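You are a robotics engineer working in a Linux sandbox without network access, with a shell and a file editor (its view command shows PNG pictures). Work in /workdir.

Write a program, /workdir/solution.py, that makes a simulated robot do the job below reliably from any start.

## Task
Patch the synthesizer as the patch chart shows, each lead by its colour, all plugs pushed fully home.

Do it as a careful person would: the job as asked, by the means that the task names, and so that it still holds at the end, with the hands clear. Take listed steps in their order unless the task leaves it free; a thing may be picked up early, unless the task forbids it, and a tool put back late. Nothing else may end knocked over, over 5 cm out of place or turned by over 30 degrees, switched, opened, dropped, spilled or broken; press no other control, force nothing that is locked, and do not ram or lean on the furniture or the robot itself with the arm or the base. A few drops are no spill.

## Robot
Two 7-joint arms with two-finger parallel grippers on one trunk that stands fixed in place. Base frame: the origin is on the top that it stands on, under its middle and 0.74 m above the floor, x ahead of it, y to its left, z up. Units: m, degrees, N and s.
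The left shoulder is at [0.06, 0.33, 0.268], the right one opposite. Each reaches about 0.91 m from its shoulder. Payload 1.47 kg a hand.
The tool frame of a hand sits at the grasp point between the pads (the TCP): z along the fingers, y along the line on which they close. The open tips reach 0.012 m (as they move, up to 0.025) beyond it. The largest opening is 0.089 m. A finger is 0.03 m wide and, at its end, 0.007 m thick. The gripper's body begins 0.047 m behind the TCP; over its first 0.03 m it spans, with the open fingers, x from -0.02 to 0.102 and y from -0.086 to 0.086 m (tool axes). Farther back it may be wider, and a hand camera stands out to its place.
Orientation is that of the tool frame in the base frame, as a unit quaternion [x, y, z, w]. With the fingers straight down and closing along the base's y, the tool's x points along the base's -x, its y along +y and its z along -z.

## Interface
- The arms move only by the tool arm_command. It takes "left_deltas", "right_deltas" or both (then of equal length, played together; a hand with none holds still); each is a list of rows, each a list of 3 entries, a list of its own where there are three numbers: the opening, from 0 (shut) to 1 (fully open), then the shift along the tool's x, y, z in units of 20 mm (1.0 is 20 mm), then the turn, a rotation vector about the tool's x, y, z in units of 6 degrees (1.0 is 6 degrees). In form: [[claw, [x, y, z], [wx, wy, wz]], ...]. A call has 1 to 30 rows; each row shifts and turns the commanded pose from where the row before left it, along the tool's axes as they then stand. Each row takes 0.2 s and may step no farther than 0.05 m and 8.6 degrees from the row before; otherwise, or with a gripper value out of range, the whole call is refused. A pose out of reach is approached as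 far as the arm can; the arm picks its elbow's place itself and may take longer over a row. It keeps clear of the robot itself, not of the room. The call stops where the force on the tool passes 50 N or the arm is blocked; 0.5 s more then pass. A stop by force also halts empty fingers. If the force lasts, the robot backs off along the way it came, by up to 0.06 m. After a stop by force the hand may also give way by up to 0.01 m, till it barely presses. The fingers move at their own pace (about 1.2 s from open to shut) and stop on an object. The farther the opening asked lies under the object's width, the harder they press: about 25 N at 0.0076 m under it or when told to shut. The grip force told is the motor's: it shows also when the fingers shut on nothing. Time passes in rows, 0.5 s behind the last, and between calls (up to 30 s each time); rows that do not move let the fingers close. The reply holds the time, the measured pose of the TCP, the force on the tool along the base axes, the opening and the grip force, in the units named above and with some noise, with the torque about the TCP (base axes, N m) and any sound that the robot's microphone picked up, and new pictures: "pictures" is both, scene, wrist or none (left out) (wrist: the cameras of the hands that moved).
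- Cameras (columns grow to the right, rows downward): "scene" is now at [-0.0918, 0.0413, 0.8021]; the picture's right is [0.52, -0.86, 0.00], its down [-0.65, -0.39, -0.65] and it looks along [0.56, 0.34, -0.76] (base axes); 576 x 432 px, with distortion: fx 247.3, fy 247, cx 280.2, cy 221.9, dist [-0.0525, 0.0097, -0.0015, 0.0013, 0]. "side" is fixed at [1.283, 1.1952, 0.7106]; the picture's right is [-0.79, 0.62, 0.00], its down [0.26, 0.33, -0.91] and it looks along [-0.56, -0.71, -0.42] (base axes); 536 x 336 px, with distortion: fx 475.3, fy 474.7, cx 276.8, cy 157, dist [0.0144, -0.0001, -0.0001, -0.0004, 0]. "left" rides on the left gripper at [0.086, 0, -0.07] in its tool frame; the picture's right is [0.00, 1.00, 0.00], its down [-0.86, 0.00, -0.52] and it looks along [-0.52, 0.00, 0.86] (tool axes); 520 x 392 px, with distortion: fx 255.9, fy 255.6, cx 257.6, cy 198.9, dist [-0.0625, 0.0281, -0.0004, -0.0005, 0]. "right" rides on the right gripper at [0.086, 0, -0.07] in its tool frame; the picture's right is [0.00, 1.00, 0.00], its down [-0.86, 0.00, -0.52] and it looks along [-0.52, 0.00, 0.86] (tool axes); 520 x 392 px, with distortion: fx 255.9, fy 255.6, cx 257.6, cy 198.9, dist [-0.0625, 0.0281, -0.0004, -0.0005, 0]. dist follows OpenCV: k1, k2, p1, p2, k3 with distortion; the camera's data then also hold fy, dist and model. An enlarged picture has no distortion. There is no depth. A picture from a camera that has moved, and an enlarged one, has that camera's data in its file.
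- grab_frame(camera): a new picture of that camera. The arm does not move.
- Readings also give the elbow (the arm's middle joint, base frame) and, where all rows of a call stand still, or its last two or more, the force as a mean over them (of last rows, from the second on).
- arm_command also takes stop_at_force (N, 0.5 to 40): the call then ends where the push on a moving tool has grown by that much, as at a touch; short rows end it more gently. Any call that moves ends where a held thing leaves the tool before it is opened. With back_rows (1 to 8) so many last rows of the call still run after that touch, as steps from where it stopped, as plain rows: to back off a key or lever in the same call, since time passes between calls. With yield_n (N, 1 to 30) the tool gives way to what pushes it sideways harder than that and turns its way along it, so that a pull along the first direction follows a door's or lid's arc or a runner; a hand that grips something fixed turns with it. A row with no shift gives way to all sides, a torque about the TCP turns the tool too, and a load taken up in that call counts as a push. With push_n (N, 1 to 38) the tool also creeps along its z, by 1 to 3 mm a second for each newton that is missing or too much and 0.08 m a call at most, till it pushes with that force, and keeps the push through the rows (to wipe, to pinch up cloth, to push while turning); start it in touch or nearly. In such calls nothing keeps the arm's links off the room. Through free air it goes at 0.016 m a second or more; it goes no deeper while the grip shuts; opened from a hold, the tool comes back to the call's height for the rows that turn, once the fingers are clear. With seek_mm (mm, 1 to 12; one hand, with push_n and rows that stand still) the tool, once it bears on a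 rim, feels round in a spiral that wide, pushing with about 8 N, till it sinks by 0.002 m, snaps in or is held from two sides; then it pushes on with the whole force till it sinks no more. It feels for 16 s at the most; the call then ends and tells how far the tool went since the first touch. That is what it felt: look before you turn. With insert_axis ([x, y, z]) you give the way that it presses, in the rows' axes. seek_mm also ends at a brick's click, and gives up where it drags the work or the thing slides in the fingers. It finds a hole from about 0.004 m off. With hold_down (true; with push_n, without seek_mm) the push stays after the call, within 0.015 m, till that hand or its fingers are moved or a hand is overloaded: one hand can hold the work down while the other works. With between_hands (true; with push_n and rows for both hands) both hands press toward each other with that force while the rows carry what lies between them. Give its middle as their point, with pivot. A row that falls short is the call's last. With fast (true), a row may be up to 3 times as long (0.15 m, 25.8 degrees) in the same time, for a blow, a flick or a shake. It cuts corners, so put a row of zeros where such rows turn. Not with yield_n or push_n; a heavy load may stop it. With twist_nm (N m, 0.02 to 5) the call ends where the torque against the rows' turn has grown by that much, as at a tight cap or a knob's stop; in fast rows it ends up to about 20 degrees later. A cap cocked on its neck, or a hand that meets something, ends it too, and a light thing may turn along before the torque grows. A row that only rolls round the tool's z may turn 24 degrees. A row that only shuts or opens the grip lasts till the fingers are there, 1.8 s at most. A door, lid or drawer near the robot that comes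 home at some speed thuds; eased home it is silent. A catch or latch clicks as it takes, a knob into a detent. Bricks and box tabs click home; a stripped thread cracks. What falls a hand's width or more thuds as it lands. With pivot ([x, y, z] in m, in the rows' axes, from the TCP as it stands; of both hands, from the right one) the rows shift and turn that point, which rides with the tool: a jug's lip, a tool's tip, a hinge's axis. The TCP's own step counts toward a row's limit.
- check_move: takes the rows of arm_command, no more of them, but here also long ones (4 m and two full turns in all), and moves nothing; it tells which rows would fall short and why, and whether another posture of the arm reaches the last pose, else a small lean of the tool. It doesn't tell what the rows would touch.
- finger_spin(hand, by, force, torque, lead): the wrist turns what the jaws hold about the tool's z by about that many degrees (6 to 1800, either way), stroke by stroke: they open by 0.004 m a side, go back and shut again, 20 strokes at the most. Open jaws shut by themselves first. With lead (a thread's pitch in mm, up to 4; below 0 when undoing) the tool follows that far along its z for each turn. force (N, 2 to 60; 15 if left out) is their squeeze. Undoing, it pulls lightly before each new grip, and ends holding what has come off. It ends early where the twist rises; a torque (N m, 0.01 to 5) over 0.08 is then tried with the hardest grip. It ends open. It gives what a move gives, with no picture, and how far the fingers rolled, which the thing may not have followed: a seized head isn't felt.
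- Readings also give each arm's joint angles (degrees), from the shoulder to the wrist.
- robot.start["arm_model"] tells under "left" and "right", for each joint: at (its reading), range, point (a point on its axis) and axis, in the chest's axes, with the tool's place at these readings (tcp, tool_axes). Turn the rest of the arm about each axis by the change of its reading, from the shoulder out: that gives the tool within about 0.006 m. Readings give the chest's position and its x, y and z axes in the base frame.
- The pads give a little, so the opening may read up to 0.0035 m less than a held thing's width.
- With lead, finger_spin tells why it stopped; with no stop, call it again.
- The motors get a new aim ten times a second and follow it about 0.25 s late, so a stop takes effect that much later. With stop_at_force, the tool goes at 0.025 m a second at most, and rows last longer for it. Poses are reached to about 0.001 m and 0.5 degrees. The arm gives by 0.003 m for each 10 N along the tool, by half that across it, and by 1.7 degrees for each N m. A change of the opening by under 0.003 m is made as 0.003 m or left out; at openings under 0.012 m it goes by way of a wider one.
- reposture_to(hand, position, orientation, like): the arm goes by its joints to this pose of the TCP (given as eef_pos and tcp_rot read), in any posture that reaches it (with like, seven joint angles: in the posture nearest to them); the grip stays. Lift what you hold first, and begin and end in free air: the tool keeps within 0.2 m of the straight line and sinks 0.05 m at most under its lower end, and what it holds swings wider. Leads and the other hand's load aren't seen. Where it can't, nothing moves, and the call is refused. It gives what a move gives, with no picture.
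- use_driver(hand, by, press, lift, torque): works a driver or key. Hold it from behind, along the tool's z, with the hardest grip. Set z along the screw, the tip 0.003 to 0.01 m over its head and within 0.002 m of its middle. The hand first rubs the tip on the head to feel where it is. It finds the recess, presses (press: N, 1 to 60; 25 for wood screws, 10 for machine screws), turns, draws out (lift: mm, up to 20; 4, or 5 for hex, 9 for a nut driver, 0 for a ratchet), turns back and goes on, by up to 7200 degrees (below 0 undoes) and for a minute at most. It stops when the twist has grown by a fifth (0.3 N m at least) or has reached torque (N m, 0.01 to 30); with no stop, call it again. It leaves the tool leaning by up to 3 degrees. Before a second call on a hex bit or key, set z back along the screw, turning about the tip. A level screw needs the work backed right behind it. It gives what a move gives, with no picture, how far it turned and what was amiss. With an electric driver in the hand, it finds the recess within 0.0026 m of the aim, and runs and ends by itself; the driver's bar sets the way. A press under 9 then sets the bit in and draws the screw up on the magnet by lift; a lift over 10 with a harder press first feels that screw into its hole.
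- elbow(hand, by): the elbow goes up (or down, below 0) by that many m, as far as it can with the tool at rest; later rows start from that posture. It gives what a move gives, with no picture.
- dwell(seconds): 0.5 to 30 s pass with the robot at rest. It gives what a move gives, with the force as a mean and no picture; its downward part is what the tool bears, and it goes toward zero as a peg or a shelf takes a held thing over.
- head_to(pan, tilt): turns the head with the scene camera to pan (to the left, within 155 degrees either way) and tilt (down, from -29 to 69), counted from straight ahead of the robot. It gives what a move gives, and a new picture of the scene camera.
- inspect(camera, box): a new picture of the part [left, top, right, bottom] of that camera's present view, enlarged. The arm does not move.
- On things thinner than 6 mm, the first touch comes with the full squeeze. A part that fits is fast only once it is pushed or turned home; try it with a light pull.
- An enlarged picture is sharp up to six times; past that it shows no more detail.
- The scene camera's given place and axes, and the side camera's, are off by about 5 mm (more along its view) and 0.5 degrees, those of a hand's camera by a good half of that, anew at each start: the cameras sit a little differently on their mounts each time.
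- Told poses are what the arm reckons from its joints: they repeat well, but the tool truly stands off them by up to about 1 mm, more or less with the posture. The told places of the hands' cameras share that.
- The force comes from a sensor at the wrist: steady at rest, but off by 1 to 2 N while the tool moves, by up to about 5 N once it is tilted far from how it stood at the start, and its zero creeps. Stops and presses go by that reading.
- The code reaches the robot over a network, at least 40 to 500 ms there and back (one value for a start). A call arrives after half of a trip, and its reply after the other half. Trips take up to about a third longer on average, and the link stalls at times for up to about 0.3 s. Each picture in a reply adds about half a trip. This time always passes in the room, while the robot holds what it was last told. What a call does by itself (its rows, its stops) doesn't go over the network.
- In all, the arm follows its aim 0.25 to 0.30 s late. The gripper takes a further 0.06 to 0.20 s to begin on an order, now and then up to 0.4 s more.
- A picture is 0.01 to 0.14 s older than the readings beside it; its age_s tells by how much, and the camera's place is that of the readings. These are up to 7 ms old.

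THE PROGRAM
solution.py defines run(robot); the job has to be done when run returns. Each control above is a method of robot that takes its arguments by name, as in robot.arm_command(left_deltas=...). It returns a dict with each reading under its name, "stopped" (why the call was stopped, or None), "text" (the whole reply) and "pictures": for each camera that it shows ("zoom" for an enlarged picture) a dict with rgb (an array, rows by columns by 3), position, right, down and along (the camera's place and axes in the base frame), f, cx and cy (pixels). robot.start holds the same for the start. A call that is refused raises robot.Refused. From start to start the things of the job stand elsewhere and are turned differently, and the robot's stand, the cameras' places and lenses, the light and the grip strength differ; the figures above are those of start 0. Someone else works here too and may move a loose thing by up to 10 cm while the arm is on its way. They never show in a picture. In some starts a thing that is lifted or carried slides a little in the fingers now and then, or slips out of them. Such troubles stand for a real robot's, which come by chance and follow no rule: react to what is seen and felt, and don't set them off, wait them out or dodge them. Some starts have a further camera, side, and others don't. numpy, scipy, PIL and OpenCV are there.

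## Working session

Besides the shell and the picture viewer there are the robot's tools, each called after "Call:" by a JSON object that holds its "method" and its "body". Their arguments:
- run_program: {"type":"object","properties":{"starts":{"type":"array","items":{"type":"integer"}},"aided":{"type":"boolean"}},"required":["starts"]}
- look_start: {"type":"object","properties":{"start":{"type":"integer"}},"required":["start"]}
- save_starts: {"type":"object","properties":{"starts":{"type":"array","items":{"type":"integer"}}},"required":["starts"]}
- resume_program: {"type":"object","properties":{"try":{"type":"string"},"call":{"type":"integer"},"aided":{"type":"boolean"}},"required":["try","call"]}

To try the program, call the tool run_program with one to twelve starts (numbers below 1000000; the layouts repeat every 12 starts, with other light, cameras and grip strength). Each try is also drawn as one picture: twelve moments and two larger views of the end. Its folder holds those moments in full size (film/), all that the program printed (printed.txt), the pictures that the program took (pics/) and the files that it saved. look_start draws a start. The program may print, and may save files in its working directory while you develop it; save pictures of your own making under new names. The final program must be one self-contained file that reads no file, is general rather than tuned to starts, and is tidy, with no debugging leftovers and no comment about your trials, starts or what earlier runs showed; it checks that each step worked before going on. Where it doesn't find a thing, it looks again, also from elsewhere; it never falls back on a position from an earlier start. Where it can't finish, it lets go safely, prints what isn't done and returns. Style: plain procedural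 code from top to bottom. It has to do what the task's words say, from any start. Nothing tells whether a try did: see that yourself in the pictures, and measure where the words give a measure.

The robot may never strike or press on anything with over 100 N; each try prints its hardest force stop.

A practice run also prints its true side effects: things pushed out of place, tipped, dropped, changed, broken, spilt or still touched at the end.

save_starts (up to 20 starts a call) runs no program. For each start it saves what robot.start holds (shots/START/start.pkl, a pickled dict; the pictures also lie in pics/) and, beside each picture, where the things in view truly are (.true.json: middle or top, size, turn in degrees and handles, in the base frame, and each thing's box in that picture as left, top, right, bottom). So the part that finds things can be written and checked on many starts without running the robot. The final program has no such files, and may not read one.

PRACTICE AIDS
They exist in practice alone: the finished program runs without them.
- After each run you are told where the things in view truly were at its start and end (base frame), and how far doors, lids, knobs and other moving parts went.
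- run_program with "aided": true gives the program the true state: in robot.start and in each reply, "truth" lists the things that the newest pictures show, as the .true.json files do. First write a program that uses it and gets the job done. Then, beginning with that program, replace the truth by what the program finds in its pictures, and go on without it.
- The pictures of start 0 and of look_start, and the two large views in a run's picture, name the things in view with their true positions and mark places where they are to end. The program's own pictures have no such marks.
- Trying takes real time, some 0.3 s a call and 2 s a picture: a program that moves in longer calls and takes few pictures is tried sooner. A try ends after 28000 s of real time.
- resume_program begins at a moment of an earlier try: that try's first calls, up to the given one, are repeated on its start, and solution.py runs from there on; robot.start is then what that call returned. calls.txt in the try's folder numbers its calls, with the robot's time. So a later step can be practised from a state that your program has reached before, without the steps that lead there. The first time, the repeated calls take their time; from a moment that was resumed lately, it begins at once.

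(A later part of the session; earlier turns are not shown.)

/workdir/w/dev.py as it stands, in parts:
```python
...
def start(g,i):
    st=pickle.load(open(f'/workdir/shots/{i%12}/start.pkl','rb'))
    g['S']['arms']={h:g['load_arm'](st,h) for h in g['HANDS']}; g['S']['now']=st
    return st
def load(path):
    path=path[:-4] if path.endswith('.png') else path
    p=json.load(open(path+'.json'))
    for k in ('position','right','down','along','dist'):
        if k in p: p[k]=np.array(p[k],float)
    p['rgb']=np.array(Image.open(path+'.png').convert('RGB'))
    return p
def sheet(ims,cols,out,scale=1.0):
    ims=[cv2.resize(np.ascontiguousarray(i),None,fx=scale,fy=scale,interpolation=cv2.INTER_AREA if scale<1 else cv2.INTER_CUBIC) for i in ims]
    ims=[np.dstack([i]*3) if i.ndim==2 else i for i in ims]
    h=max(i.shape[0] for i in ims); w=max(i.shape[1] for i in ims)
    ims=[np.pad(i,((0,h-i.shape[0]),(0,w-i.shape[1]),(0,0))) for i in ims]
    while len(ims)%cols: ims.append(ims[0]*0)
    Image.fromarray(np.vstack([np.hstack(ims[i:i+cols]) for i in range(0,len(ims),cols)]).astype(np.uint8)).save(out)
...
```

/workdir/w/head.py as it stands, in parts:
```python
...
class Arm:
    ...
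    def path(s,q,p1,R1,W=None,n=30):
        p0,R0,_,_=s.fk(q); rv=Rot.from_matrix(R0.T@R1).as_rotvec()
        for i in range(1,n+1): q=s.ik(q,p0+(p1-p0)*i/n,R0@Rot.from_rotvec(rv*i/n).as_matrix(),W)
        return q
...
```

```bash
cd /workdir && for s in 108 109 110 111 113 114 118; do echo == $s; grep -n "SETBACK" runs/015_start$s/log.txt | head -4 | cut -c1-150; done; grep -n "N" runs/015_start110/log.txt | grep -i "stopped" | grep -v "as much as was asked" | cut -c1-330 | head -10;  grep -n "N" runs/015_start113/log.txt | grep -i "stopped" | grep -v "as much as was asked" | cut -c1-330 | head;  grep -n "N" runs/015_start109/log.txt | grep -i "stopped" | grep -v "as much as was asked" | cut -c1-330 | head
```

```text
== 108
1093: 581.1 SETBACK the left arm finds no way: it found no way there; nothing moved
1133: 621.7 SETBACK the left arm finds no way: it found no way there; nothing moved
1542: 843.2 SETBACK the left arm finds no way: it found no way there; nothing moved
1582: 879.6 SETBACK the left arm finds no way: it found no way there; nothing moved
== 109
1165: 613.7 SETBACK the left arm finds no way: it found no way there; nothing moved
1208: 659.9 SETBACK the left arm finds no way: it found no way there; nothing moved
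1929:1061.8 SETBACK the left arm finds no way: it found no way there; nothing moved
1972:1109.8 SETBACK the left arm finds no way: it found no way there; nothing moved
== 110
1328: 701.1 SETBACK the left arm did not get there
1353: 728.3 SETBACK the left arm did not get there
1383: 760.2 SETBACK the bracing hand has met something
1393: 767.9 SETBACK the left arm finds no way: it found no way there; nothing moved
== 111
1765:1062.0 SETBACK the left arm finds no way: it found no way there; nothing moved
1985:1220.3 SETBACK the red plug is not in the fingers
2010:1236.5 SETBACK the red plug is not seen clearly
2101:1331.7 SETBACK the red lead has caught or slipped
== 113
1345: 729.5 SETBACK the left arm did not get there
1362: 743.7 SETBACK the plug in jack 2 is not seen
1431: 783.9 SETBACK the left arm finds no way: it found no way there; nothing moved
1445: 794.2 SETBACK the plug in jack 2 is not seen
== 114
1780: 956.6 SETBACK the left arm finds no way: it found no way there; nothing moved
1843:1015.5 SETBACK the left arm finds no way: it found no way there; nothing moved
1907:1075.5 SETBACK the left arm finds no way: it found no way there; nothing moved
1964:1122.9 SETBACK the fingers do not get down to the red plug
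== 118
242: 139.3 SETBACK the fingers do not get down to the green plug
272: 157.2 SETBACK the fingers do not get down to the green plug
354: 221.9 SETBACK the fingers do not get down to the green plug
435: 287.7 SETBACK the fingers do not get down to the green plug
1352: 728.3    #649 rep L [0.0642, 0.467, 0.0545] [-129, 22, 46, 144, -16, 83, 20] F [-4.3, -3.1, 7.7] 0.0 stopped (left hand): the force on the tool passed its limit at 141 N (the readings are from after the stop); the commanded pose is now the measured one ['stops so far: 1, the hardest at 141 N', 'stopped (left hand): the for
1381: 759.1    #670 arm L [0.3074, -0.1288, 0.1578] [-148, -3, -150, 135, 55, 17, -81] F [-3.5, 1.4, 4.3] 0.0 stopped in row 2 (right hand): the arm was blocked (hand on something outside); the commanded pose is now the measured one ['the right wrist leant on something, up to 25 N', 'stops so far: 2, the hardest at 141 N', 'stop
1419: 773.0    #678 rep L [0.2441, 0.1937, 0.1491] [-152, -9, -138, 137, -31, 99, 21] F [0.3, 0.0, 0.4] 0.0 stopped (left hand): the arm was blocked (forearm on something outside); the commanded pose is now the measured one ['the left forearm leant on something, up to 44 N', 'stops so far: 3, the hardest at 141 N', 'stopped (lef
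1427: 778.9    #680 rep L [0.1848, 0.152, 0.3586] [-164, -68, -41, 147, -45, 168, -91] F [0.2, 1.0, 0.4] 0.0 stopped (left hand): the arm was blocked (upper arm on something outside); the commanded pose is now the measured one ['the left upper arm leant on something, up to 40 N', 'stops so far: 4, the hardest at 141 N', 'stopped
1573: 926.5    #772 arm L [-0.0776, 0.2968, 0.8426] [-129, -69, -9, 95, -9, 60, 51] F [0.3, 0.3, 0.4] 0.0139 stopped in row 19 (left hand): the arm was blocked (upper arm on something outside); the commanded pose is now the measured one ['the left upper arm leant on something, up to 58 N', 'stops so far: 5, the hardest at 141 N'
1344: 729.5    #640 rep L [0.0462, 0.4803, 0.0929] [-101, 31, 40, 138, -29, 104, 8] F [-1.2, 1.2, -0.1] 0.0 stopped (left hand): the force on the tool passed its limit at 182 N (the readings are from after the stop); the commanded pose is now the measured one ['stops so far: 1, the hardest at 182 N', 'stopped (left hand): the fo
1966:1100.1    #951 arm L [0.2063, 0.3757, 0.031] [58, -16, -61, 165, 146, -26, -49] F [-0.1, 0.7, 0.5] 0.0267 stopped in row 4 (left hand): the force on the tool passed its limit at 50 N (the readings are from after the stop); the commanded pose is now the measured one ['stops so far: 1, the hardest at 50 N', 'stopped in row 4 
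```

```bash
cd /workdir && sed -n 1060,1134p runs/015_start108/log.txt | cut -c1-175 | grep -v "push\|twist\|loose" | head -50
```

```text
 555.6 swing right 0.0864 1
 557.9    #502 rep R [0.4196, -0.4611, 0.3004] [46, -34, -52, 122, -26, 82, 4] F [-1.2, -0.8, -0.6] 0.0  
 557.9    #503 grab_frame scene pic 103
 557.9    #504 inspect scene pic 104
 557.9 case [14.0, 13.0, 1.0, -0.128, 0.031]
 557.9    #505 inspect scene pic 105
 557.9    #506 inspect scene pic 106
 557.9    #507 grab_frame left pic 107
 557.9    #508 grab_frame right pic 108
 557.9 spot orange left 6 0.46 0.13 0.1622
 557.9 spot orange left 10 0.48 0.13 0.9204
 557.9 JOB orange left 6 0.0 1.0 [0.2431, 0.4848, 0.013] [0.49, 0.06, 0.44]
 557.9 swing left 0.0092 2
 563.3    #509 rep L [0.0777, 0.551, 0.2355] [96, 47, -134, 160, -24, 80, 1] F [-0.4, 0.0, 0.5] 0.0204  
 565.2    #510 rep L [0.2753, 0.4999, 0.1475] [101, 43, -139, 159, 30, 60, 44] F [-0.2, 0.8, 0.4] 0.0204  
 566.2    #511 arm L [0.275, 0.4999, 0.1473] [101, 43, -139, 159, 30, 60, 43] F [0.1, 0.7, 0.2] 0.0263  
 566.2    #512 grab_frame left pic 109
 566.2    #513 inspect left pic 110
 567.6    #514 arm L [0.2372, 0.4948, 0.0837] [104, 39, -139, 171, 35, 46, 32] F [-0.4, 0.6, 0.4] 0.0263  
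 567.6    #515 grab_frame left pic 111
 567.6    #516 inspect left pic 112
 567.6 aim [0.2382, 0.4847, 0.0061] 100.8872 pitch 0.6486 1.0 
 567.6 rest [0.2379, 0.4852, 0.0072] 101.0124 pitch 0.9646 1.0
 569.4    #517 arm L [0.2366, 0.4902, 0.0569] [103, 32, -134, 172, 37, 38, 33] F [-0.1, 0.4, -0.1] 0.0263  
 571.2    #518 arm L [0.2374, 0.4909, 0.0274] [100, 22, -130, 173, 39, 26, 32] F [0.1, 0.7, 0.0] 0.0263  
 572.6    #519 arm L [0.2374, 0.4908, 0.0273] [100, 22, -130, 173, 39, 26, 32] F [0.2, 0.6, 0.4] 0.014  
 572.6    #520 inspect left pic 113
 572.6 held [-5.2416, 0.0, 20.1381] -0.8583 0.9231 0.6075 was [-5.5425, -0.0, 20.1291] -1.068
 581.1    #521 arm L [0.2381, 0.4906, 0.2206] [102, 55, -151, 155, 23, 77, 35] F [-0.3, 0.8, -0.5] 0.014  
 581.1 swing left 0.035 1
 581.1 SETBACK the left arm finds no way: it found no way there; nothing moved
 589.0    #522 arm L [0.2385, 0.4903, 0.0434] [102, 28, -132, 172, 39, 33, 33] F [-0.3, 0.7, -0.1] 0.014  
 590.7    #523 arm L [0.2388, 0.4906, 0.0272] [100, 22, -129, 173, 39, 26, 33] F [-0.4, 0.7, 0.3] 0.014 stopped in row 3 (left hand): the force on the tool changed by as much 
 591.7    #524 arm L [0.2388, 0.4906, 0.0271] [100, 21, -129, 173, 39, 26, 33] F [-0.4, 0.7, 0.1] 0.0204  
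 592.9    #525 arm L [0.2382, 0.4902, 0.0567] [102, 33, -133, 172, 39, 38, 32] F [-0.1, 0.7, 0.0] 0.0204  
 594.3    #526 arm L [0.239, 0.4902, 0.1711] [103, 54, -147, 162, 28, 68, 34] F [-0.3, 0.7, 0.2] 0.0204  
 594.3 swing left 0.015 2
 596.2    #527 rep L [0.2132, 0.5436, 0.1519] [74, 11, -98, 142, -27, 81, 4] F [-0.7, 0.6, 0.5] 0.0204  
 598.0    #528 rep L [0.42, 0.4599, 0.3008] [46, -35, -51, 122, -27, 81, 5] F [0.1, 0.7, 0.0] 0.0204  
 598.0    #529 grab_frame scene pic 114
 598.0    #530 inspect scene pic 115
 598.0 case [14.0, 13.0, 1.0, -0.128, 0.031]
 598.0    #531 inspect scene pic 116
 598.0    #532 inspect scene pic 117
 598.0    #533 grab_frame left pic 118
 598.0    #534 grab_frame right pic 119
 598.0 spot orange left 6 0.46 0.13 0.1628
 598.0 spot orange left 10 0.48 0.13 0.9204
 598.0 JOB orange left 6 0.0 -1.0 [0.2132, 0.4763, 0.013] [0.49, 0.06, 0.44]
 598.0 swing left 0.0222 1
```

```bash
cd /workdir && sed -n 1318,1356p runs/015_start110/log.txt | cut -c1-175 | grep -v " push\|twist\|loose"; echo; sed -n 1330,1350p runs/015_start113/log.txt | cut -c1-175 | grep -v " push\|twist\|loose"
```

```text
 691.3    #628 arm R [0.4913, -0.211, 0.0674] [47, 17, -33, 126, 15, 46, 5] F [1.3, -1.1, 1.2] 0.0136  
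 692.1    #629 arm R [0.4888, -0.2113, 0.0677] [47, 16, -33, 127, 14, 45, 5] F [1.5, -0.4, 0.8] 0.0136  
 692.1 HOLE 1 right 0.0 0.0 depth 7.7103 1.3173 [-0.335, 0.3354]
 693.0    #630 arm L [0.4202, 0.4602, 0.2999] [-127, 39, 125, 122, -31, 84, 8] F [0.5, -0.1, 0.7] 0.0  
 693.0 swing left -0.064 2
 696.8    #631 rep L [-0.2647, 0.3639, 0.1095] [-133, 18, -17, 126, -30, 83, 7] F [0.3, -0.2, 0.7] 0.0  
 701.1    #632 rep L [0.3138, -0.1562, 0.208] [-145, -1, -153, 130, 47, 22, -72] F [-2.2, 4.2, 23.9] 0.0  
 701.1 SETBACK the left arm did not get there
 702.3    #633 arm R [0.4889, -0.2115, 0.0674] [47, 16, -33, 127, 14, 45, 5] F [0.1, 0.0, -0.5] 0.0205  
 703.7    #634 arm R [0.4922, -0.2113, 0.0975] [48, 12, -34, 126, 11, 49, 8] F [-0.1, -0.2, -0.1] 0.0208  
 703.7 swing left -0.0639 2
 709.5    #635 rep L [-0.2638, 0.3651, 0.1044] [-133, 18, -17, 126, -28, 82, 6] F [0.1, 0.5, 0.8] 0.0  
 713.0    #636 rep L [0.4205, 0.4593, 0.3006] [-127, 39, 125, 121, -31, 84, 8] F [0.5, 0.5, 0.6] 0.0  
 714.1    #637 arm R [0.4921, -0.2114, 0.1706] [49, 4, -35, 121, 4, 60, 13] F [-0.1, 0.2, -0.1] 0.0205  
 714.1 swing right 0.07 1
 715.8    #638 rep R [0.4196, -0.4605, 0.2999] [46, -35, -51, 122, -27, 81, 4] F [0.1, 0.0, -0.1] 0.0205  
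 715.8 swing right 0.03 1
 717.4    #639 rep R [0.5062, -0.2112, 0.1545] [50, 4, -36, 125, 3, 51, 14] F [-0.3, -0.3, 0.0] 0.0205  
 718.4    #640 arm R [0.5058, -0.2118, 0.1549] [50, 4, -36, 125, 3, 51, 14] F [0.0, 0.0, -0.5] 0.0264  
 718.4    #641 grab_frame right pic 133
 718.4 panel [0.4462, -0.2437, -0.0002, -1.2698] [(6, -0.0, 0.0)]
 718.4    #642 inspect right pic 134
 718.4 SEAT 1 [1.0822, 22.0773, 0.004] 1.0
 719.8    #643 arm R [0.5059, -0.2119, 0.1548] [50, 4, -36, 125, 3, 51, 14] F [-0.1, -0.1, -0.4] 0.0205  
 721.6    #644 arm R [0.4903, -0.2107, 0.0979] [49, 8, -34, 132, 6, 40, 11] F [-0.1, 0.0, -0.3] 0.0205  
 723.4    #645 arm R [0.4907, -0.2108, 0.0679] [47, 13, -32, 132, 11, 37, 8] F [-0.2, 0.0, 0.1] 0.0205  
 724.6    #646 arm R [0.4908, -0.2107, 0.0681] [47, 13, -32, 132, 11, 37, 8] F [0.1, -0.3, 0.0] 0.0139  
 724.6    #647 inspect right pic 135
 724.6 held [-4.5678, -0.0, 20.1292] 0.8024 1.0 0.2494 was [-6.1683, -0.0, 20.1372] -0.3424
 725.7    #648 arm L [0.42, 0.46, 0.2999] [-127, 39, 125, 121, -31, 84, 8] F [0.4, 0.5, 0.6] 0.0  
 725.7 swing left -0.0735 2
 728.3    #649 rep L [0.0642, 0.467, 0.0545] [-129, 22, 46, 144, -16, 83, 20] F [-4.3, -3.1, 7.7] 0.0 stopped (left hand): the force on the tool passed its limit at 141 N (the
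 728.3 SETBACK the left arm did not get there
 729.5    #650 arm R [0.4908, -0.2109, 0.0677] [47, 13, -32, 132, 11, 36, 8] F [-0.1, 0.1, 0.1] 0.0208  ['stops so far: 1, the hardest at 141 N']
 730.7    #651 arm R [0.4908, -0.2105, 0.0981] [48, 8, -33, 131, 7, 41, 11] F [-0.1, 0.1, -0.5] 0.0208  ['stops so far: 1, the hardest at 141 N']
 731.9    #652 arm L [0.07, 0.4722, 0.1695] [-130, -3, 51, 141, -2, 102, 3] F [0.0, 0.3, 0.7] 0.0  ['stops so far: 1, the hardest at 141 N']

 722.1    #634 arm R [0.4811, -0.0846, 0.0673] [48, 19, -19, 121, 11, 43, 22] F [-0.4, -0.8, -1.0] 0.0134  
 722.9    #635 arm R [0.4794, -0.0839, 0.0673] [48, 19, -19, 121, 11, 43, 22] F [-0.4, -0.7, -1.0] 0.0134  
 723.8    #636 arm R [0.4784, -0.084, 0.0672] [48, 19, -19, 122, 11, 42, 22] F [-0.3, -0.9, -0.9] 0.0134  
 724.9    #637 arm R [0.4778, -0.0848, 0.0663] [48, 19, -19, 121, 11, 43, 22] F [-0.2, -0.7, -1.0] 0.0134  
 725.7    #638 arm R [0.4753, -0.0842, 0.067] [48, 18, -19, 122, 11, 42, 22] F [0.2, -0.7, -0.4] 0.0134  
 725.7 HOLE 1 right 0.0 0.0 depth 6.0851 0.1968 [-0.0631, 0.0843]
 726.6    #639 arm L [0.4205, 0.4601, 0.2999] [-127, 38, 125, 122, -30, 84, 8] F [-0.3, 0.3, 0.8] 0.0  
 726.6 swing left -0.1012 2
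 729.5    #640 rep L [0.0462, 0.4803, 0.0929] [-101, 31, 40, 138, -29, 104, 8] F [-1.2, 1.2, -0.1] 0.0 stopped (left hand): the force on the tool passed its limit at 182 N (th
 729.5 SETBACK the left arm did not get there
 731.0    #641 arm R [0.4755, -0.084, 0.0671] [48, 18, -19, 122, 11, 42, 22] F [-0.5, -1.0, -0.9] 0.0205  ['stops so far: 1, the hardest at 182 N']
 732.4    #642 arm R [0.4768, -0.0841, 0.0979] [49, 15, -19, 121, 9, 47, 24] F [-0.1, -1.2, -0.8] 0.0205  ['stops so far: 1, the hardest at 182 N']
 733.4    #643 arm L [0.0475, 0.4807, 0.1702] [-104, 14, 45, 140, -23, 111, -3] F [-1.1, 1.2, 0.3] 0.0  ['stops so far: 1, the hardest at 182 N']
 733.4 swing left 0.0122 1
 736.0    #644 rep L [0.4205, 0.4604, 0.3005] [-127, 39, 125, 121, -31, 84, 8] F [-0.3, 0.0, 0.6] 0.0  ['stops so far: 1, the hardest at 182 N']
```

```bash
cd /workdir && cat w/dev.py | head -60; ls shots | tr '\n' ' '; python3 - <<'E'
import pickle,numpy as np
for s in range(12):
    try: st=pickle.load(open(f'shots/{s}/start.pkl','rb'))
    except Exception as e: print(s,e); continue
    m=st['arm_model']
    print(s,[int(v) for v in m['left']['at']],[int(v) for v in m['right']['at']],st['left_eef_pos'],st['right_eef_pos'])
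print(m['left']['range'],m['right']['range'])
E
```

```text
import sys,pickle,glob,json,numpy as np,cv2
from PIL import Image
np.set_printoptions(precision=4,suppress=True,linewidth=220)
def lib():
    g={}
    for f in sorted(glob.glob('/workdir/src/[a-y]_*.py')): exec(compile(open(f).read(),f,'exec'),g)
    return g
def start(g,i):
    st=pickle.load(open(f'/workdir/shots/{i%12}/start.pkl','rb'))
    g['S']['arms']={h:g['load_arm'](st,h) for h in g['HANDS']}; g['S']['now']=st
    return st
def load(path):
    path=path[:-4] if path.endswith('.png') else path
    p=json.load(open(path+'.json'))
    for k in ('position','right','down','along','dist'):
        if k in p: p[k]=np.array(p[k],float)
    p['rgb']=np.array(Image.open(path+'.png').convert('RGB'))
    return p
def sheet(ims,cols,out,scale=1.0):
    ims=[cv2.resize(np.ascontiguousarray(i),None,fx=scale,fy=scale,interpolation=cv2.INTER_AREA if scale<1 else cv2.INTER_CUBIC) for i in ims]
    ims=[np.dstack([i]*3) if i.ndim==2 else i for i in ims]
    h=max(i.shape[0] for i in ims); w=max(i.shape[1] for i in ims)
    ims=[np.pad(i,((0,h-i.shape[0]),(0,w-i.shape[1]),(0,0))) for i in ims]
    while len(ims)%cols: ims.append(ims[0]*0)
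    Image.fromarray(np.vstack([np.hstack(ims[i:i+cols]) for i in range(0,len(ims),cols)]).astype(np.uint8)).save(out)
def pics(run,i):
    return [f for f in sorted(glob.glob(f'/workdir/runs/{run:03d}_start{i}/pics/*.png')) if '/000_' not in f]
def truth0(i):
    out={}
    for f in glob.glob(f'/workdir/shots/{i%12}/pics/*.true.json'):
        d=json.load(open(f))
        for t in (d if isinstance(d,list) else d.get('things',d)):
            out[(t['name'],tuple(t.get('centre',[0,0,0])))]=t
    return list(out.values())
def plugs0(i):
    return [(t['name'].split()[0],np.array(t['centre'])) for t in truth0(i) if 'plug' in t['name']]
def panel0(i):
    G=sorted([p for c,p in plugs0(i) if c=='green']+[p for c,p in plugs0(i) if c=='blue'],key=lambda p:p[0])
    Y=sorted([p for c,p in plugs0(i) if c=='yellow'],key=lambda p:p[0])
    t=(G[2]+G[3]-Y[0]-Y[1]); t[2]=0; t/=np.linalg.norm(t); n=np.array([t[1],-t[0],0])
    yaw=np.degrees(np.arctan2(n[1],n[0]))+np.degrees(np.arctan2(-0.003,0.32))*0
    return G[0]*[1,1,0]-0.072*n-(0.134+5*0.034)*t,yaw
def tool_of(v):
    a=np.array([[0,1,0],[-0.8564,0,-0.5163],[-0.5163,0,0.8564]])
    R=np.array([v['right'],v['down'],v['along']]).T@a
    return v['position']-R@[0.086,0,-0.07],R
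def all_plugs(i):
    out=[]; P=plugs0(i); o,yaw=panel0(i); n=np.array([np.cos(np.radians(yaw)),np.sin(np.radians(yaw)),0])
    P=P+[('purple',p-0.075*n) for c,p in P if c=='yellow']
    for c in set(c for c,_ in P):
        a,b=sorted([p for k,p in P if k==c],key=lambda p:p[0]); w=(b-a)/np.linalg.norm(b-a); t=np.array([-w[1],w[0],0])
        out+=[(c,a+0.0115*t,t),(c,b+0.0115*t,t)]
    return out
0 1 10 11 2 3 4 5 6 7 8 9 0 [84, -63, -39, 124, -36, 107, -128] [2, 7, -23, 117, 3, 56, 157] [0.3475, 0.3062, 0.3537] [0.5204, -0.4978, 0.1797]
1 [64, -44, -24, 121, -17, 99, -136] [2, 11, 28, 82, -5, 87, -148] [0.3122, 0.2361, 0.3933] [0.5271, -0.0866, 0.3585]
2 [72, -45, -41, 128, -28, 89, -138] [42, -17, 4, 107, 1, 89, -133] [0.38, 0.2643, 0.3182] [0.3174, -0.0453, 0.3897]
3 [78, -63, -51, 128, -45, 99, -139] [25, 7, 13, 87, -1, 85, -140] [0.3945, 0.3599, 0.2898] [0.4628, -0.0114, 0.3524]
4 [63, -38, -24, 121, -15, 94, -137] [57, -21, -19, 120, -7, 79, -139] [0.3321, 0.2074, 0.3816] [0.3726, -0.1208, 0.326]
5 [-34, -19, 9, 118, 3, 80, 154] [34, 12, 8, 91, -1, 76, -136] [0.4089, 0.4768, 0.3352] [0.4616, 0.0328, 0.29]
6 [65, -61, -38, 118, -35, 111, -150] [35, 12, 7, 87, -1, 80, -136] [0.3354, 0.4157, 0.3832] [0.4615, 0.0328, 0.3136]
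7 [64, -49, -37, 130, -27, 91, -142] [28, 0, 3, 90, 0, 90, -147] [0.3578, 0.2943, 0.3243] [0.4564, -0.0785, 0.3931]
8 [47, -46, -39, 128, -27, 90, -162] [32, 11, 9, 82, -1, 86, -138] [0.3686, 0.3999, 0.3262] [0.4625, 0.0156, 0.3555]
9 [39, -43, -23, 129, -15, 91, -157] [49, -5, 4, 100, 0, 85, -125] [0.3393, 0.3148, 0.3483] [0.3187, 0.0324, 0.3692]
10 [84, -33, -50, 122, -25, 81, -136] [47, -16, -10, 121, -3, 75, -141] [0.4183, 0.1983, 0.3047] [0.3789, -0.099, 0.3034]
11 [73, -42, -41, 125, -26, 88, -139] [42, -9, -2, 108, 0, 80, -139] [0.3868, 0.2539, 0.3257] [0.3881, -0.0515, 0.34]
[[-175.0, 175.0], [-116.0, 118.0], [-175.0, 175.0], [-3.0, 181.0], [-175.0, 175.0], [-95.0, 178.0], [-175.0, 175.0]] [[-175.0, 175.0], [-116.0, 118.0], [-175.0, 175.0], [-3.0, 181.0], [-175.0, 175.0], [-95.0, 178.0], [-175.0, 175.0]]
```

```bash
cd /workdir && for s in 108 109 110 111 112 113 114 115 116 117 118 119; do echo -n "$s: "; grep -m2 " rep " runs/015_start$s/log.txt | awk '{printf "%s ", $0}' | sed 's/F \[[^]]*\]//g' | cut -c1-200; echo; done; head -12 runs/015_start110/log.txt | cut -c1-160; python3 - <<'E'
import pickle,numpy as np,json
st=pickle.load(open('shots/0/start.pkl','rb'))
print(st.keys())
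print(json.dumps(st['arm_model']['left']))
E
```

```text
108:    3.5    #1 rep L [0.4198, 0.4602, 0.2999] [47, -34, -51, 122, -26, 81, 4]  0.0888      7.4    #2 rep R [0.4199, -0.46, 0.2995] [46, -34, -51, 122, -26, 81, 4]  0.0888   

109:    3.8    #1 rep L [0.4197, 0.4603, 0.2999] [46, -34, -51, 122, -26, 81, 4]  0.0887      7.5    #2 rep R [0.4199, -0.4598, 0.3] [46, -34, -51, 122, -27, 81, 4]  0.0887   

110:    3.7    #1 rep L [0.4201, 0.46, 0.3001] [-127, 39, 125, 122, -31, 84, 8]  0.0887      7.3    #2 rep R [0.4204, -0.46, 0.3002] [47, -34, -51, 122, -27, 82, 5]  0.0887   

111:    3.6    #1 rep L [0.4204, 0.4599, 0.2999] [46, -35, -51, 122, -27, 81, 5]  0.089      7.3    #2 rep R [0.4195, -0.4604, 0.2997] [46, -35, -51, 122, -26, 81, 4]  0.089   

112:    3.7    #1 rep L [0.4199, 0.4596, 0.2999] [46, -35, -51, 122, -27, 81, 5]  0.0887      7.6    #2 rep R [0.4197, -0.4599, 0.3003] [46, -34, -51, 122, -26, 82, 4]  0.0887   

113:    3.8    #1 rep L [0.4192, 0.4607, 0.3] [-127, 39, 125, 122, -31, 84, 8]  0.089      7.4    #2 rep R [0.4202, -0.4595, 0.3] [46, -34, -51, 122, -27, 81, 5]  0.089   

114:    3.5    #1 rep L [0.4203, 0.4601, 0.2994] [47, -34, -52, 122, -26, 81, 4]  0.0888      7.1    #2 rep R [0.4197, -0.4607, 0.2999] [46, -35, -51, 122, -27, 81, 4]  0.0888   

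115:    3.6    #1 rep L [0.4195, 0.4604, 0.3] [46, -34, -51, 122, -27, 82, 4]  0.0888      7.5    #2 rep R [0.4197, -0.4603, 0.2999] [46, -35, -51, 122, -27, 81, 4]  0.0888   

116:    3.8    #1 rep L [0.4196, 0.46, 0.3003] [46, -34, -51, 122, -26, 81, 4]  0.0888      7.3    #2 rep R [0.4199, -0.4598, 0.2999] [47, -34, -51, 122, -27, 82, 4]  0.0888   

117:    4.1    #1 rep L [0.4196, 0.4603, 0.2999] [46, -34, -51, 122, -26, 81, 4]  0.0888      7.9    #2 rep R [0.4205, -0.4602, 0.2996] [47, -34, -51, 122, -26, 81, 4]  0.0888   

118:    3.6    #1 rep L [0.4193, 0.46, 0.3004] [46, -35, -51, 122, -26, 81, 4]  0.0888      7.3    #2 rep R [0.42, -0.4607, 0.2997] [46, -34, -51, 122, -26, 81, 4]  0.0888   

119:    4.2    #1 rep L [0.4205, 0.4598, 0.3002] [46, -34, -51, 122, -26, 81, 4]  0.0889      8.3    #2 rep R [0.4199, -0.4601, 0.3001] [47, -35, -51, 122, -27, 81, 4]  0.0889   

   0.0 swing left 0.055 1
   3.7    #1 rep L [0.4201, 0.46, 0.3001] [-127, 39, 125, 122, -31, 84, 8] F [0.2, -0.4, 0.3] 0.0887  
   3.7 swing right 0.175 1
   7.3    #2 rep R [0.4204, -0.46, 0.3002] [47, -34, -51, 122, -27, 82, 5] F [0.0, 0.1, -0.1] 0.0887  
   7.3 swing left 0.2004 1
   9.0    #3 rep L [0.3638, 0.1395, 0.4474] [-118, 2, 144, 81, 9, 119, 29] F [-0.1, -0.2, 0.1] 0.0887  
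   9.0    #4 grab_frame left pic 0
   9.0    #5 inspect left pic 1
   9.0 chart 0.41 [0.1277, -0.2186, 0.267] [0.0, 2.01, 10.0, 6.02, 8.01, 1.04, 7.02, 5.03, 3.04, 4.03, 9.01, 10.99]
   9.0 swing left 0.175 1
  10.9    #6 rep L [0.4201, 0.4602, 0.3] [-127, 39, 125, 121, -31, 84, 8] F [0.5, -0.6, 0.7] 0.0887  
  11.7    #7 arm L [0.4201, 0.46, 0.2999] [-127, 39, 125, 122, -31, 84, 8] F [0.4, -0.1, 0.1] 0.0887  
dict_keys(['stopped', 'text', 'time', 'left_eef_pos', 'left_tcp_rot', 'left_contact_force', 'left_wrist_torque', 'left_grip_width', 'left_finger_force', 'left_joint angles', 'left_elbow', 'right_eef_pos', 'right_tcp_rot', 'right_contact_force', 'right_wrist_torque', 'right_grip_width', 'right_finger_force', 'right_joint angles', 'right_elbow', 'chest position', 'chest axes', 'head pan, tilt', 'pictures', 'arm_model'])
{"at": [84.85, -63.28, -39.79, 124.67, -36.92, 107.94, -128.7], "range": [[-175.0, 175.0], [-116.0, 118.0], [-175.0, 175.0], [-3.0, 181.0], [-175.0, 175.0], [-95.0, 178.0], [-175.0, 175.0]], "point": [[0.06, 0.33, 0.0], [0.06, 0.33, 0.0], [0.0365, 0.5907, 0.1318], [0.0716, 0.5756, 0.1678], [0.2998, 0.3656, 0.3324], [0.2998, 0.3656, 0.3324], [0.3474, 0.3062, 0.2355]], "axis": [[0.0, 0.0, -1.0], [0.996, 0.0897, 0.0], [0.0801, -0.8896, -0.4496], [0.7395, 0.3555, -0.5716], [-0.5953, 0.7419, -0.3087], [0.78, 0.6257, -0.0003], [-0.0003, 0.0008, 1.0]], "slides": [false, false, false, false, false, false, false], "tcp": [0.3475, 0.3061, 0.0857], "tool_axes": [[-1.0, -0.0007, -0.0003], [-0.0007, 1.0, -0.0008], [0.0003, -0.0008, -1.0]]}
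```

```bash
cd /workdir && ls runs | tr '\n' ' ' | cut -c1-1500; echo; for s in 108 109 110 111 112 113 114 115 116 117 118 119; do python3 - <<E
import json,glob,re
d='runs/015_start$s'
import os
print($s, [f for f in os.listdir(d) if not f.endswith('.png')][:8] if $s==108 else '', end=' ')
E
done; echo; head -c 900 runs/015_start110/calls.txt; grep -rn "flipped" w/*.py | head -5 | cut -c1-200
```

```text
002_start0 003_start0 004_start0 005_start0 006_start0 007_start0 008_start0 008_start12 008_start24 009_start0 009_start1 009_start10 009_start11 009_start2 009_start3 009_start4 009_start5 009_start6 009_start7 009_start8 009_start9 010_start0 010_start3 011_start108 011_start109 011_start110 011_start111 011_start112 011_start113 011_start114 011_start115 011_start116 011_start117 011_start118 011_start119 012_start120 012_start124 013_start120 013_start124 014_start108 014_start109 014_start110 014_start111 014_start112 014_start113 014_start114 014_start115 015_start108 015_start109 015_start110 015_start111 015_start112 015_start113 015_start114 015_start115 015_start116 015_start117 015_start118 015_start119 

108 ['log.txt', 'film', 'truth.txt', 'calls.txt', 'solution.py', 'printed.txt', 'pics'] 109  110  111  112  113  114  115  116  117  118  119  
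1 3.7 s reposture_to
2 7.3 s reposture_to
3 9.0 s reposture_to
4 9.0 s grab_frame
5 9.2 s inspect
6 10.9 s reposture_to
7 11.7 s arm_command
8 14.3 s reposture_to
9 14.4 s inspect
10 15.3 s arm_command
11 17.5 s reposture_to
12 17.5 s inspect
13 18.4 s arm_command
14 21.0 s reposture_to
15 21.8 s arm_command
16 24.0 s reposture_to
17 25.3 s head_to
18 25.4 s inspect
19 28.6 s reposture_to
20 28.7 s grab_frame
21 31.6 s reposture_to
22 31.7 s grab_frame
23 31.8 s inspect
24 32.2 s inspect
25 32.3 s inspect
26 32.4 s grab_frame
27 32.5 s grab_frame
28 37.1 s reposture_to
29 38.7 s arm_command
30 38.8 s grab_frame
31 39.0 s inspect
32 40.0 s arm_command
33 40.1 s grab_frame
34 40.3 s inspect
35 41.4 s arm_command
36 43.2 s arm_command
37 44.4 s arm_command
38 44.5 s inspect
39 52.6 s arm_command
40 55.1 s reposture_to
41 56.3 s reposture_to
42 58.8 s dwell
43 60.2 s arm_command
44 62.8 s ar
```

```bash
cd /workdir && for d in runs/009_start5 runs/010_start0 runs/011_start113 runs/011_start110; do echo $d; ls $d; head -8 $d/log.txt 2>/dev/null | cut -c1-260; head -12 $d/printed.txt | cut -c1-260; done
```

```text
runs/009_start5
calls.txt
film
film.png
pics
printed.txt
solution.py
   3.7    #1 rep L [0.4202, 0.4596, 0.3003] [-127, 39, 125, 122, -31, 84, 8] F [-0.2, 0.1, -0.1] 0.089  
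   7.2    #2 rep R [0.42, -0.4599, 0.2996] [46, -34, -51, 122, -26, 81, 4] F [-0.1, 0.2, 0.5] 0.089  
   8.6    #3 head_to  
   8.6 [array([0.507, 0.186, 0.019]), array([0.543, 0.185, 0.019])]
   8.6    #4 inspect scene 
  10.4    #5 rep L [0.3641, 0.1399, 0.4473] [-117, 1, 143, 80, 9, 120, 29] F [-0.1, -0.4, 0.0] 0.089  
  10.4    #6 grab_frame left ['taken']
  10.4    #7 inspect left 
  12.7    #8 rep L [0.5437, 0.1531, 0.1994] [-120, -13, 137, 109, 10, 61, 11] F [0.2, 0.0, 0.0] 0.089  
  12.7    #9 grab_frame left ['taken']
  12.7    #10 inspect left 
  15.3    #11 rep L [0.5431, 0.2008, 0.129] [-123, -17, 135, 117, 15, 50, 92] F [0.0, 0.1, 0.0] 0.089  
runs/010_start0
calls.txt
film
film.png
log.txt
pics
printed.txt
solution.py
   3.5    #1 rep L [0.42, 0.461, 0.2997] [46, -34, -51, 122, -26, 81, 4] F [-0.1, -0.2, -0.2] 0.0888  
   7.3    #2 rep R [0.4199, -0.4604, 0.3] [46, -34, -51, 122, -26, 81, 4] F [-0.3, 0.0, -0.3] 0.0888  
   8.9    #3 head_to  pic 0
   8.9 [array([0.521, 0.18 , 0.019]), array([0.557, 0.181, 0.019])]
  11.7    #4 rep L [0.5572, 0.1968, 0.1288] [48, 18, -36, 114, 14, 51, 96] F [-0.2, 0.0, 0.3] 0.0888  
  13.5    #5 arm L [0.557, 0.197, 0.1287] [48, 18, -36, 114, 14, 51, 96] F [-0.1, 0.1, 0.1] 0.0269  
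  14.8    #6 arm L [0.5567, 0.1973, 0.0391] [44, 28, -30, 117, 22, 39, 90] F [-0.2, 0.2, -0.1] 0.0269  
  16.4    #7 arm L [0.5562, 0.1969, 0.0391] [44, 28, -30, 117, 22, 39, 90] F [-0.3, 0.1, 0.0] 0.0141  
runs/011_start113
T.pkl
calls.txt
film
film.png
log.txt
pics
printed.txt
solution.py
   3.8    #1 rep L [0.42, 0.4601, 0.3] [-127, 39, 125, 122, -31, 84, 8] F [0.0, 0.2, 0.0] 0.089  
   7.4    #2 rep R [0.4201, -0.4595, 0.2999] [46, -34, -51, 122, -26, 81, 5] F [0.3, -0.2, 0.0] 0.089  
   8.9    #3 head_to  pic 0
   8.9    #4 inspect scene pic 1
   8.9 case [14.0, 13.0, 0.0, -0.114, 0.015]
   8.9    #5 inspect scene pic 2
   8.9    #6 inspect scene pic 3
   8.9    #7 grab_frame left pic 4
runs/011_start110
T.pkl
calls.txt
film
film.png
log.txt
pics
printed.txt
solution.py
   3.7    #1 rep L [0.4201, 0.46, 0.3001] [-127, 39, 125, 122, -31, 84, 8] F [0.2, -0.4, 0.3] 0.0887  
   7.3    #2 rep R [0.4201, -0.4599, 0.3002] [47, -35, -51, 122, -27, 81, 5] F [0.1, -0.2, -0.1] 0.0887  
   8.6    #3 head_to  pic 0
   8.6    #4 inspect scene pic 1
   8.6 case [14.0, 13.0, -1.0, -0.236, 0.037]
   8.6    #5 inspect scene pic 2
   8.6    #6 inspect scene pic 3
   8.6    #7 grab_frame left pic 4
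```

```bash
cd /workdir && grep -n "flipped" runs/009_start5/solution.py | head; grep -ln "flipped" runs/*/solution.py | head -3; grep -n "flipped" -B3 -A3 runs/008_start0/solution.py | head -40; ls runs/015_start110/pics | head; python3 - <<'E'
import json
for s in range(108,120):
    for h in ('left',):
        import glob
        f=glob.glob(f'runs/015_start{s}/pics/000_{h}.json')
        if f: d=json.load(open(f[0])); print(s,d['position'],d['right'])
E
```

```text
73:            "flipped": model["at"][0] < -30.0}
137:            if arm["flipped"]:
runs/009_start0/solution.py
runs/009_start1/solution.py
runs/009_start10/solution.py
000_left.json
000_left.png
000_right.json
000_right.png
000_scene.json
000_scene.png
000_side.json
000_side.png
005_left.json
005_left.png
108 [0.2233, 0.3441, 0.4627] [-0.0021, 1.0, 0.0019]
109 [0.2687, 0.2981, 0.4461] [-0.0002, 1.0, 0.0007]
110 [0.3307, 0.3323, 0.3779] [-0.0019, 1.0, -0.0016]
111 [0.1963, 0.3673, 0.3765] [-0.0019, 1.0, -0.0001]
112 [0.2645, 0.1756, 0.4538] [-0.0003, 1.0, -0.0009]
113 [0.2682, 0.346, 0.3905] [0.0017, 1.0, -0.0006]
114 [0.2215, 0.3467, 0.4623] [-0.0028, 1.0, -0.0007]
115 [0.2859, 0.2746, 0.4493] [-0.0018, 1.0, 0.0022]
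116 [0.3274, 0.5018, 0.4054] [-0.0, 1.0, 0.005]
117 [0.4639, 0.3305, 0.4267] [-0.0002, 1.0, -0.0011]
118 [0.3135, 0.2331, 0.3577] [0.0002, 1.0, 0.0008]
119 [0.4029, 0.4277, 0.3625] [-0.0007, 1.0, -0.0004]
```

```bash
cd /workdir && python3 - <<'E'
import sys; sys.path.insert(0,'w')
from dev import *
ims=[np.array(Image.open(f).convert('RGB')) for f in ['shots/5/pics/000_scene.png','runs/015_start113/pics/000_scene.png','runs/015_start110/pics/000_scene.png','runs/015_start113/pics/000_side.png','runs/015_start110/pics/000_side.png','shots/0/pics/000_side.png']]
sheet(ims,3,'w/a.png',0.9)
E
grep -h "chart " runs/015_start1*/log.txt | cut -c1-50
```

```text
   9.8 chart 0.406 [0.1257, -0.1998, 0.267] [2.01,
   9.2 chart 0.406 [0.1143, -0.201, 0.267] [0.01, 
   9.0 chart 0.41 [0.1277, -0.2186, 0.267] [0.0, 2
   9.8 chart 0.406 [0.1491, -0.2115, 0.267] [-0.01
  10.2 chart 0.404 [0.1321, -0.1973, 0.267] [0.0, 
   9.2 chart 0.4 [0.1064, -0.2291, 0.267] [0.01, 2
   8.7 chart 0.402 [0.1366, -0.1763, 0.267] [0.0, 
   9.1 chart 0.402 [0.1225, -0.1763, 0.267] [0.0, 
   8.9 chart 0.397 [0.1465, -0.1831, 0.267] [-0.01
  10.6 chart 0.401 [0.1575, -0.2117, 0.267] [-0.02
   8.9 chart 0.405 [0.171, -0.2232, 0.267] [1.99, 
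  11.2 chart 0.412 [0.1365, -0.2, 0.267] [0.01, 2.
```

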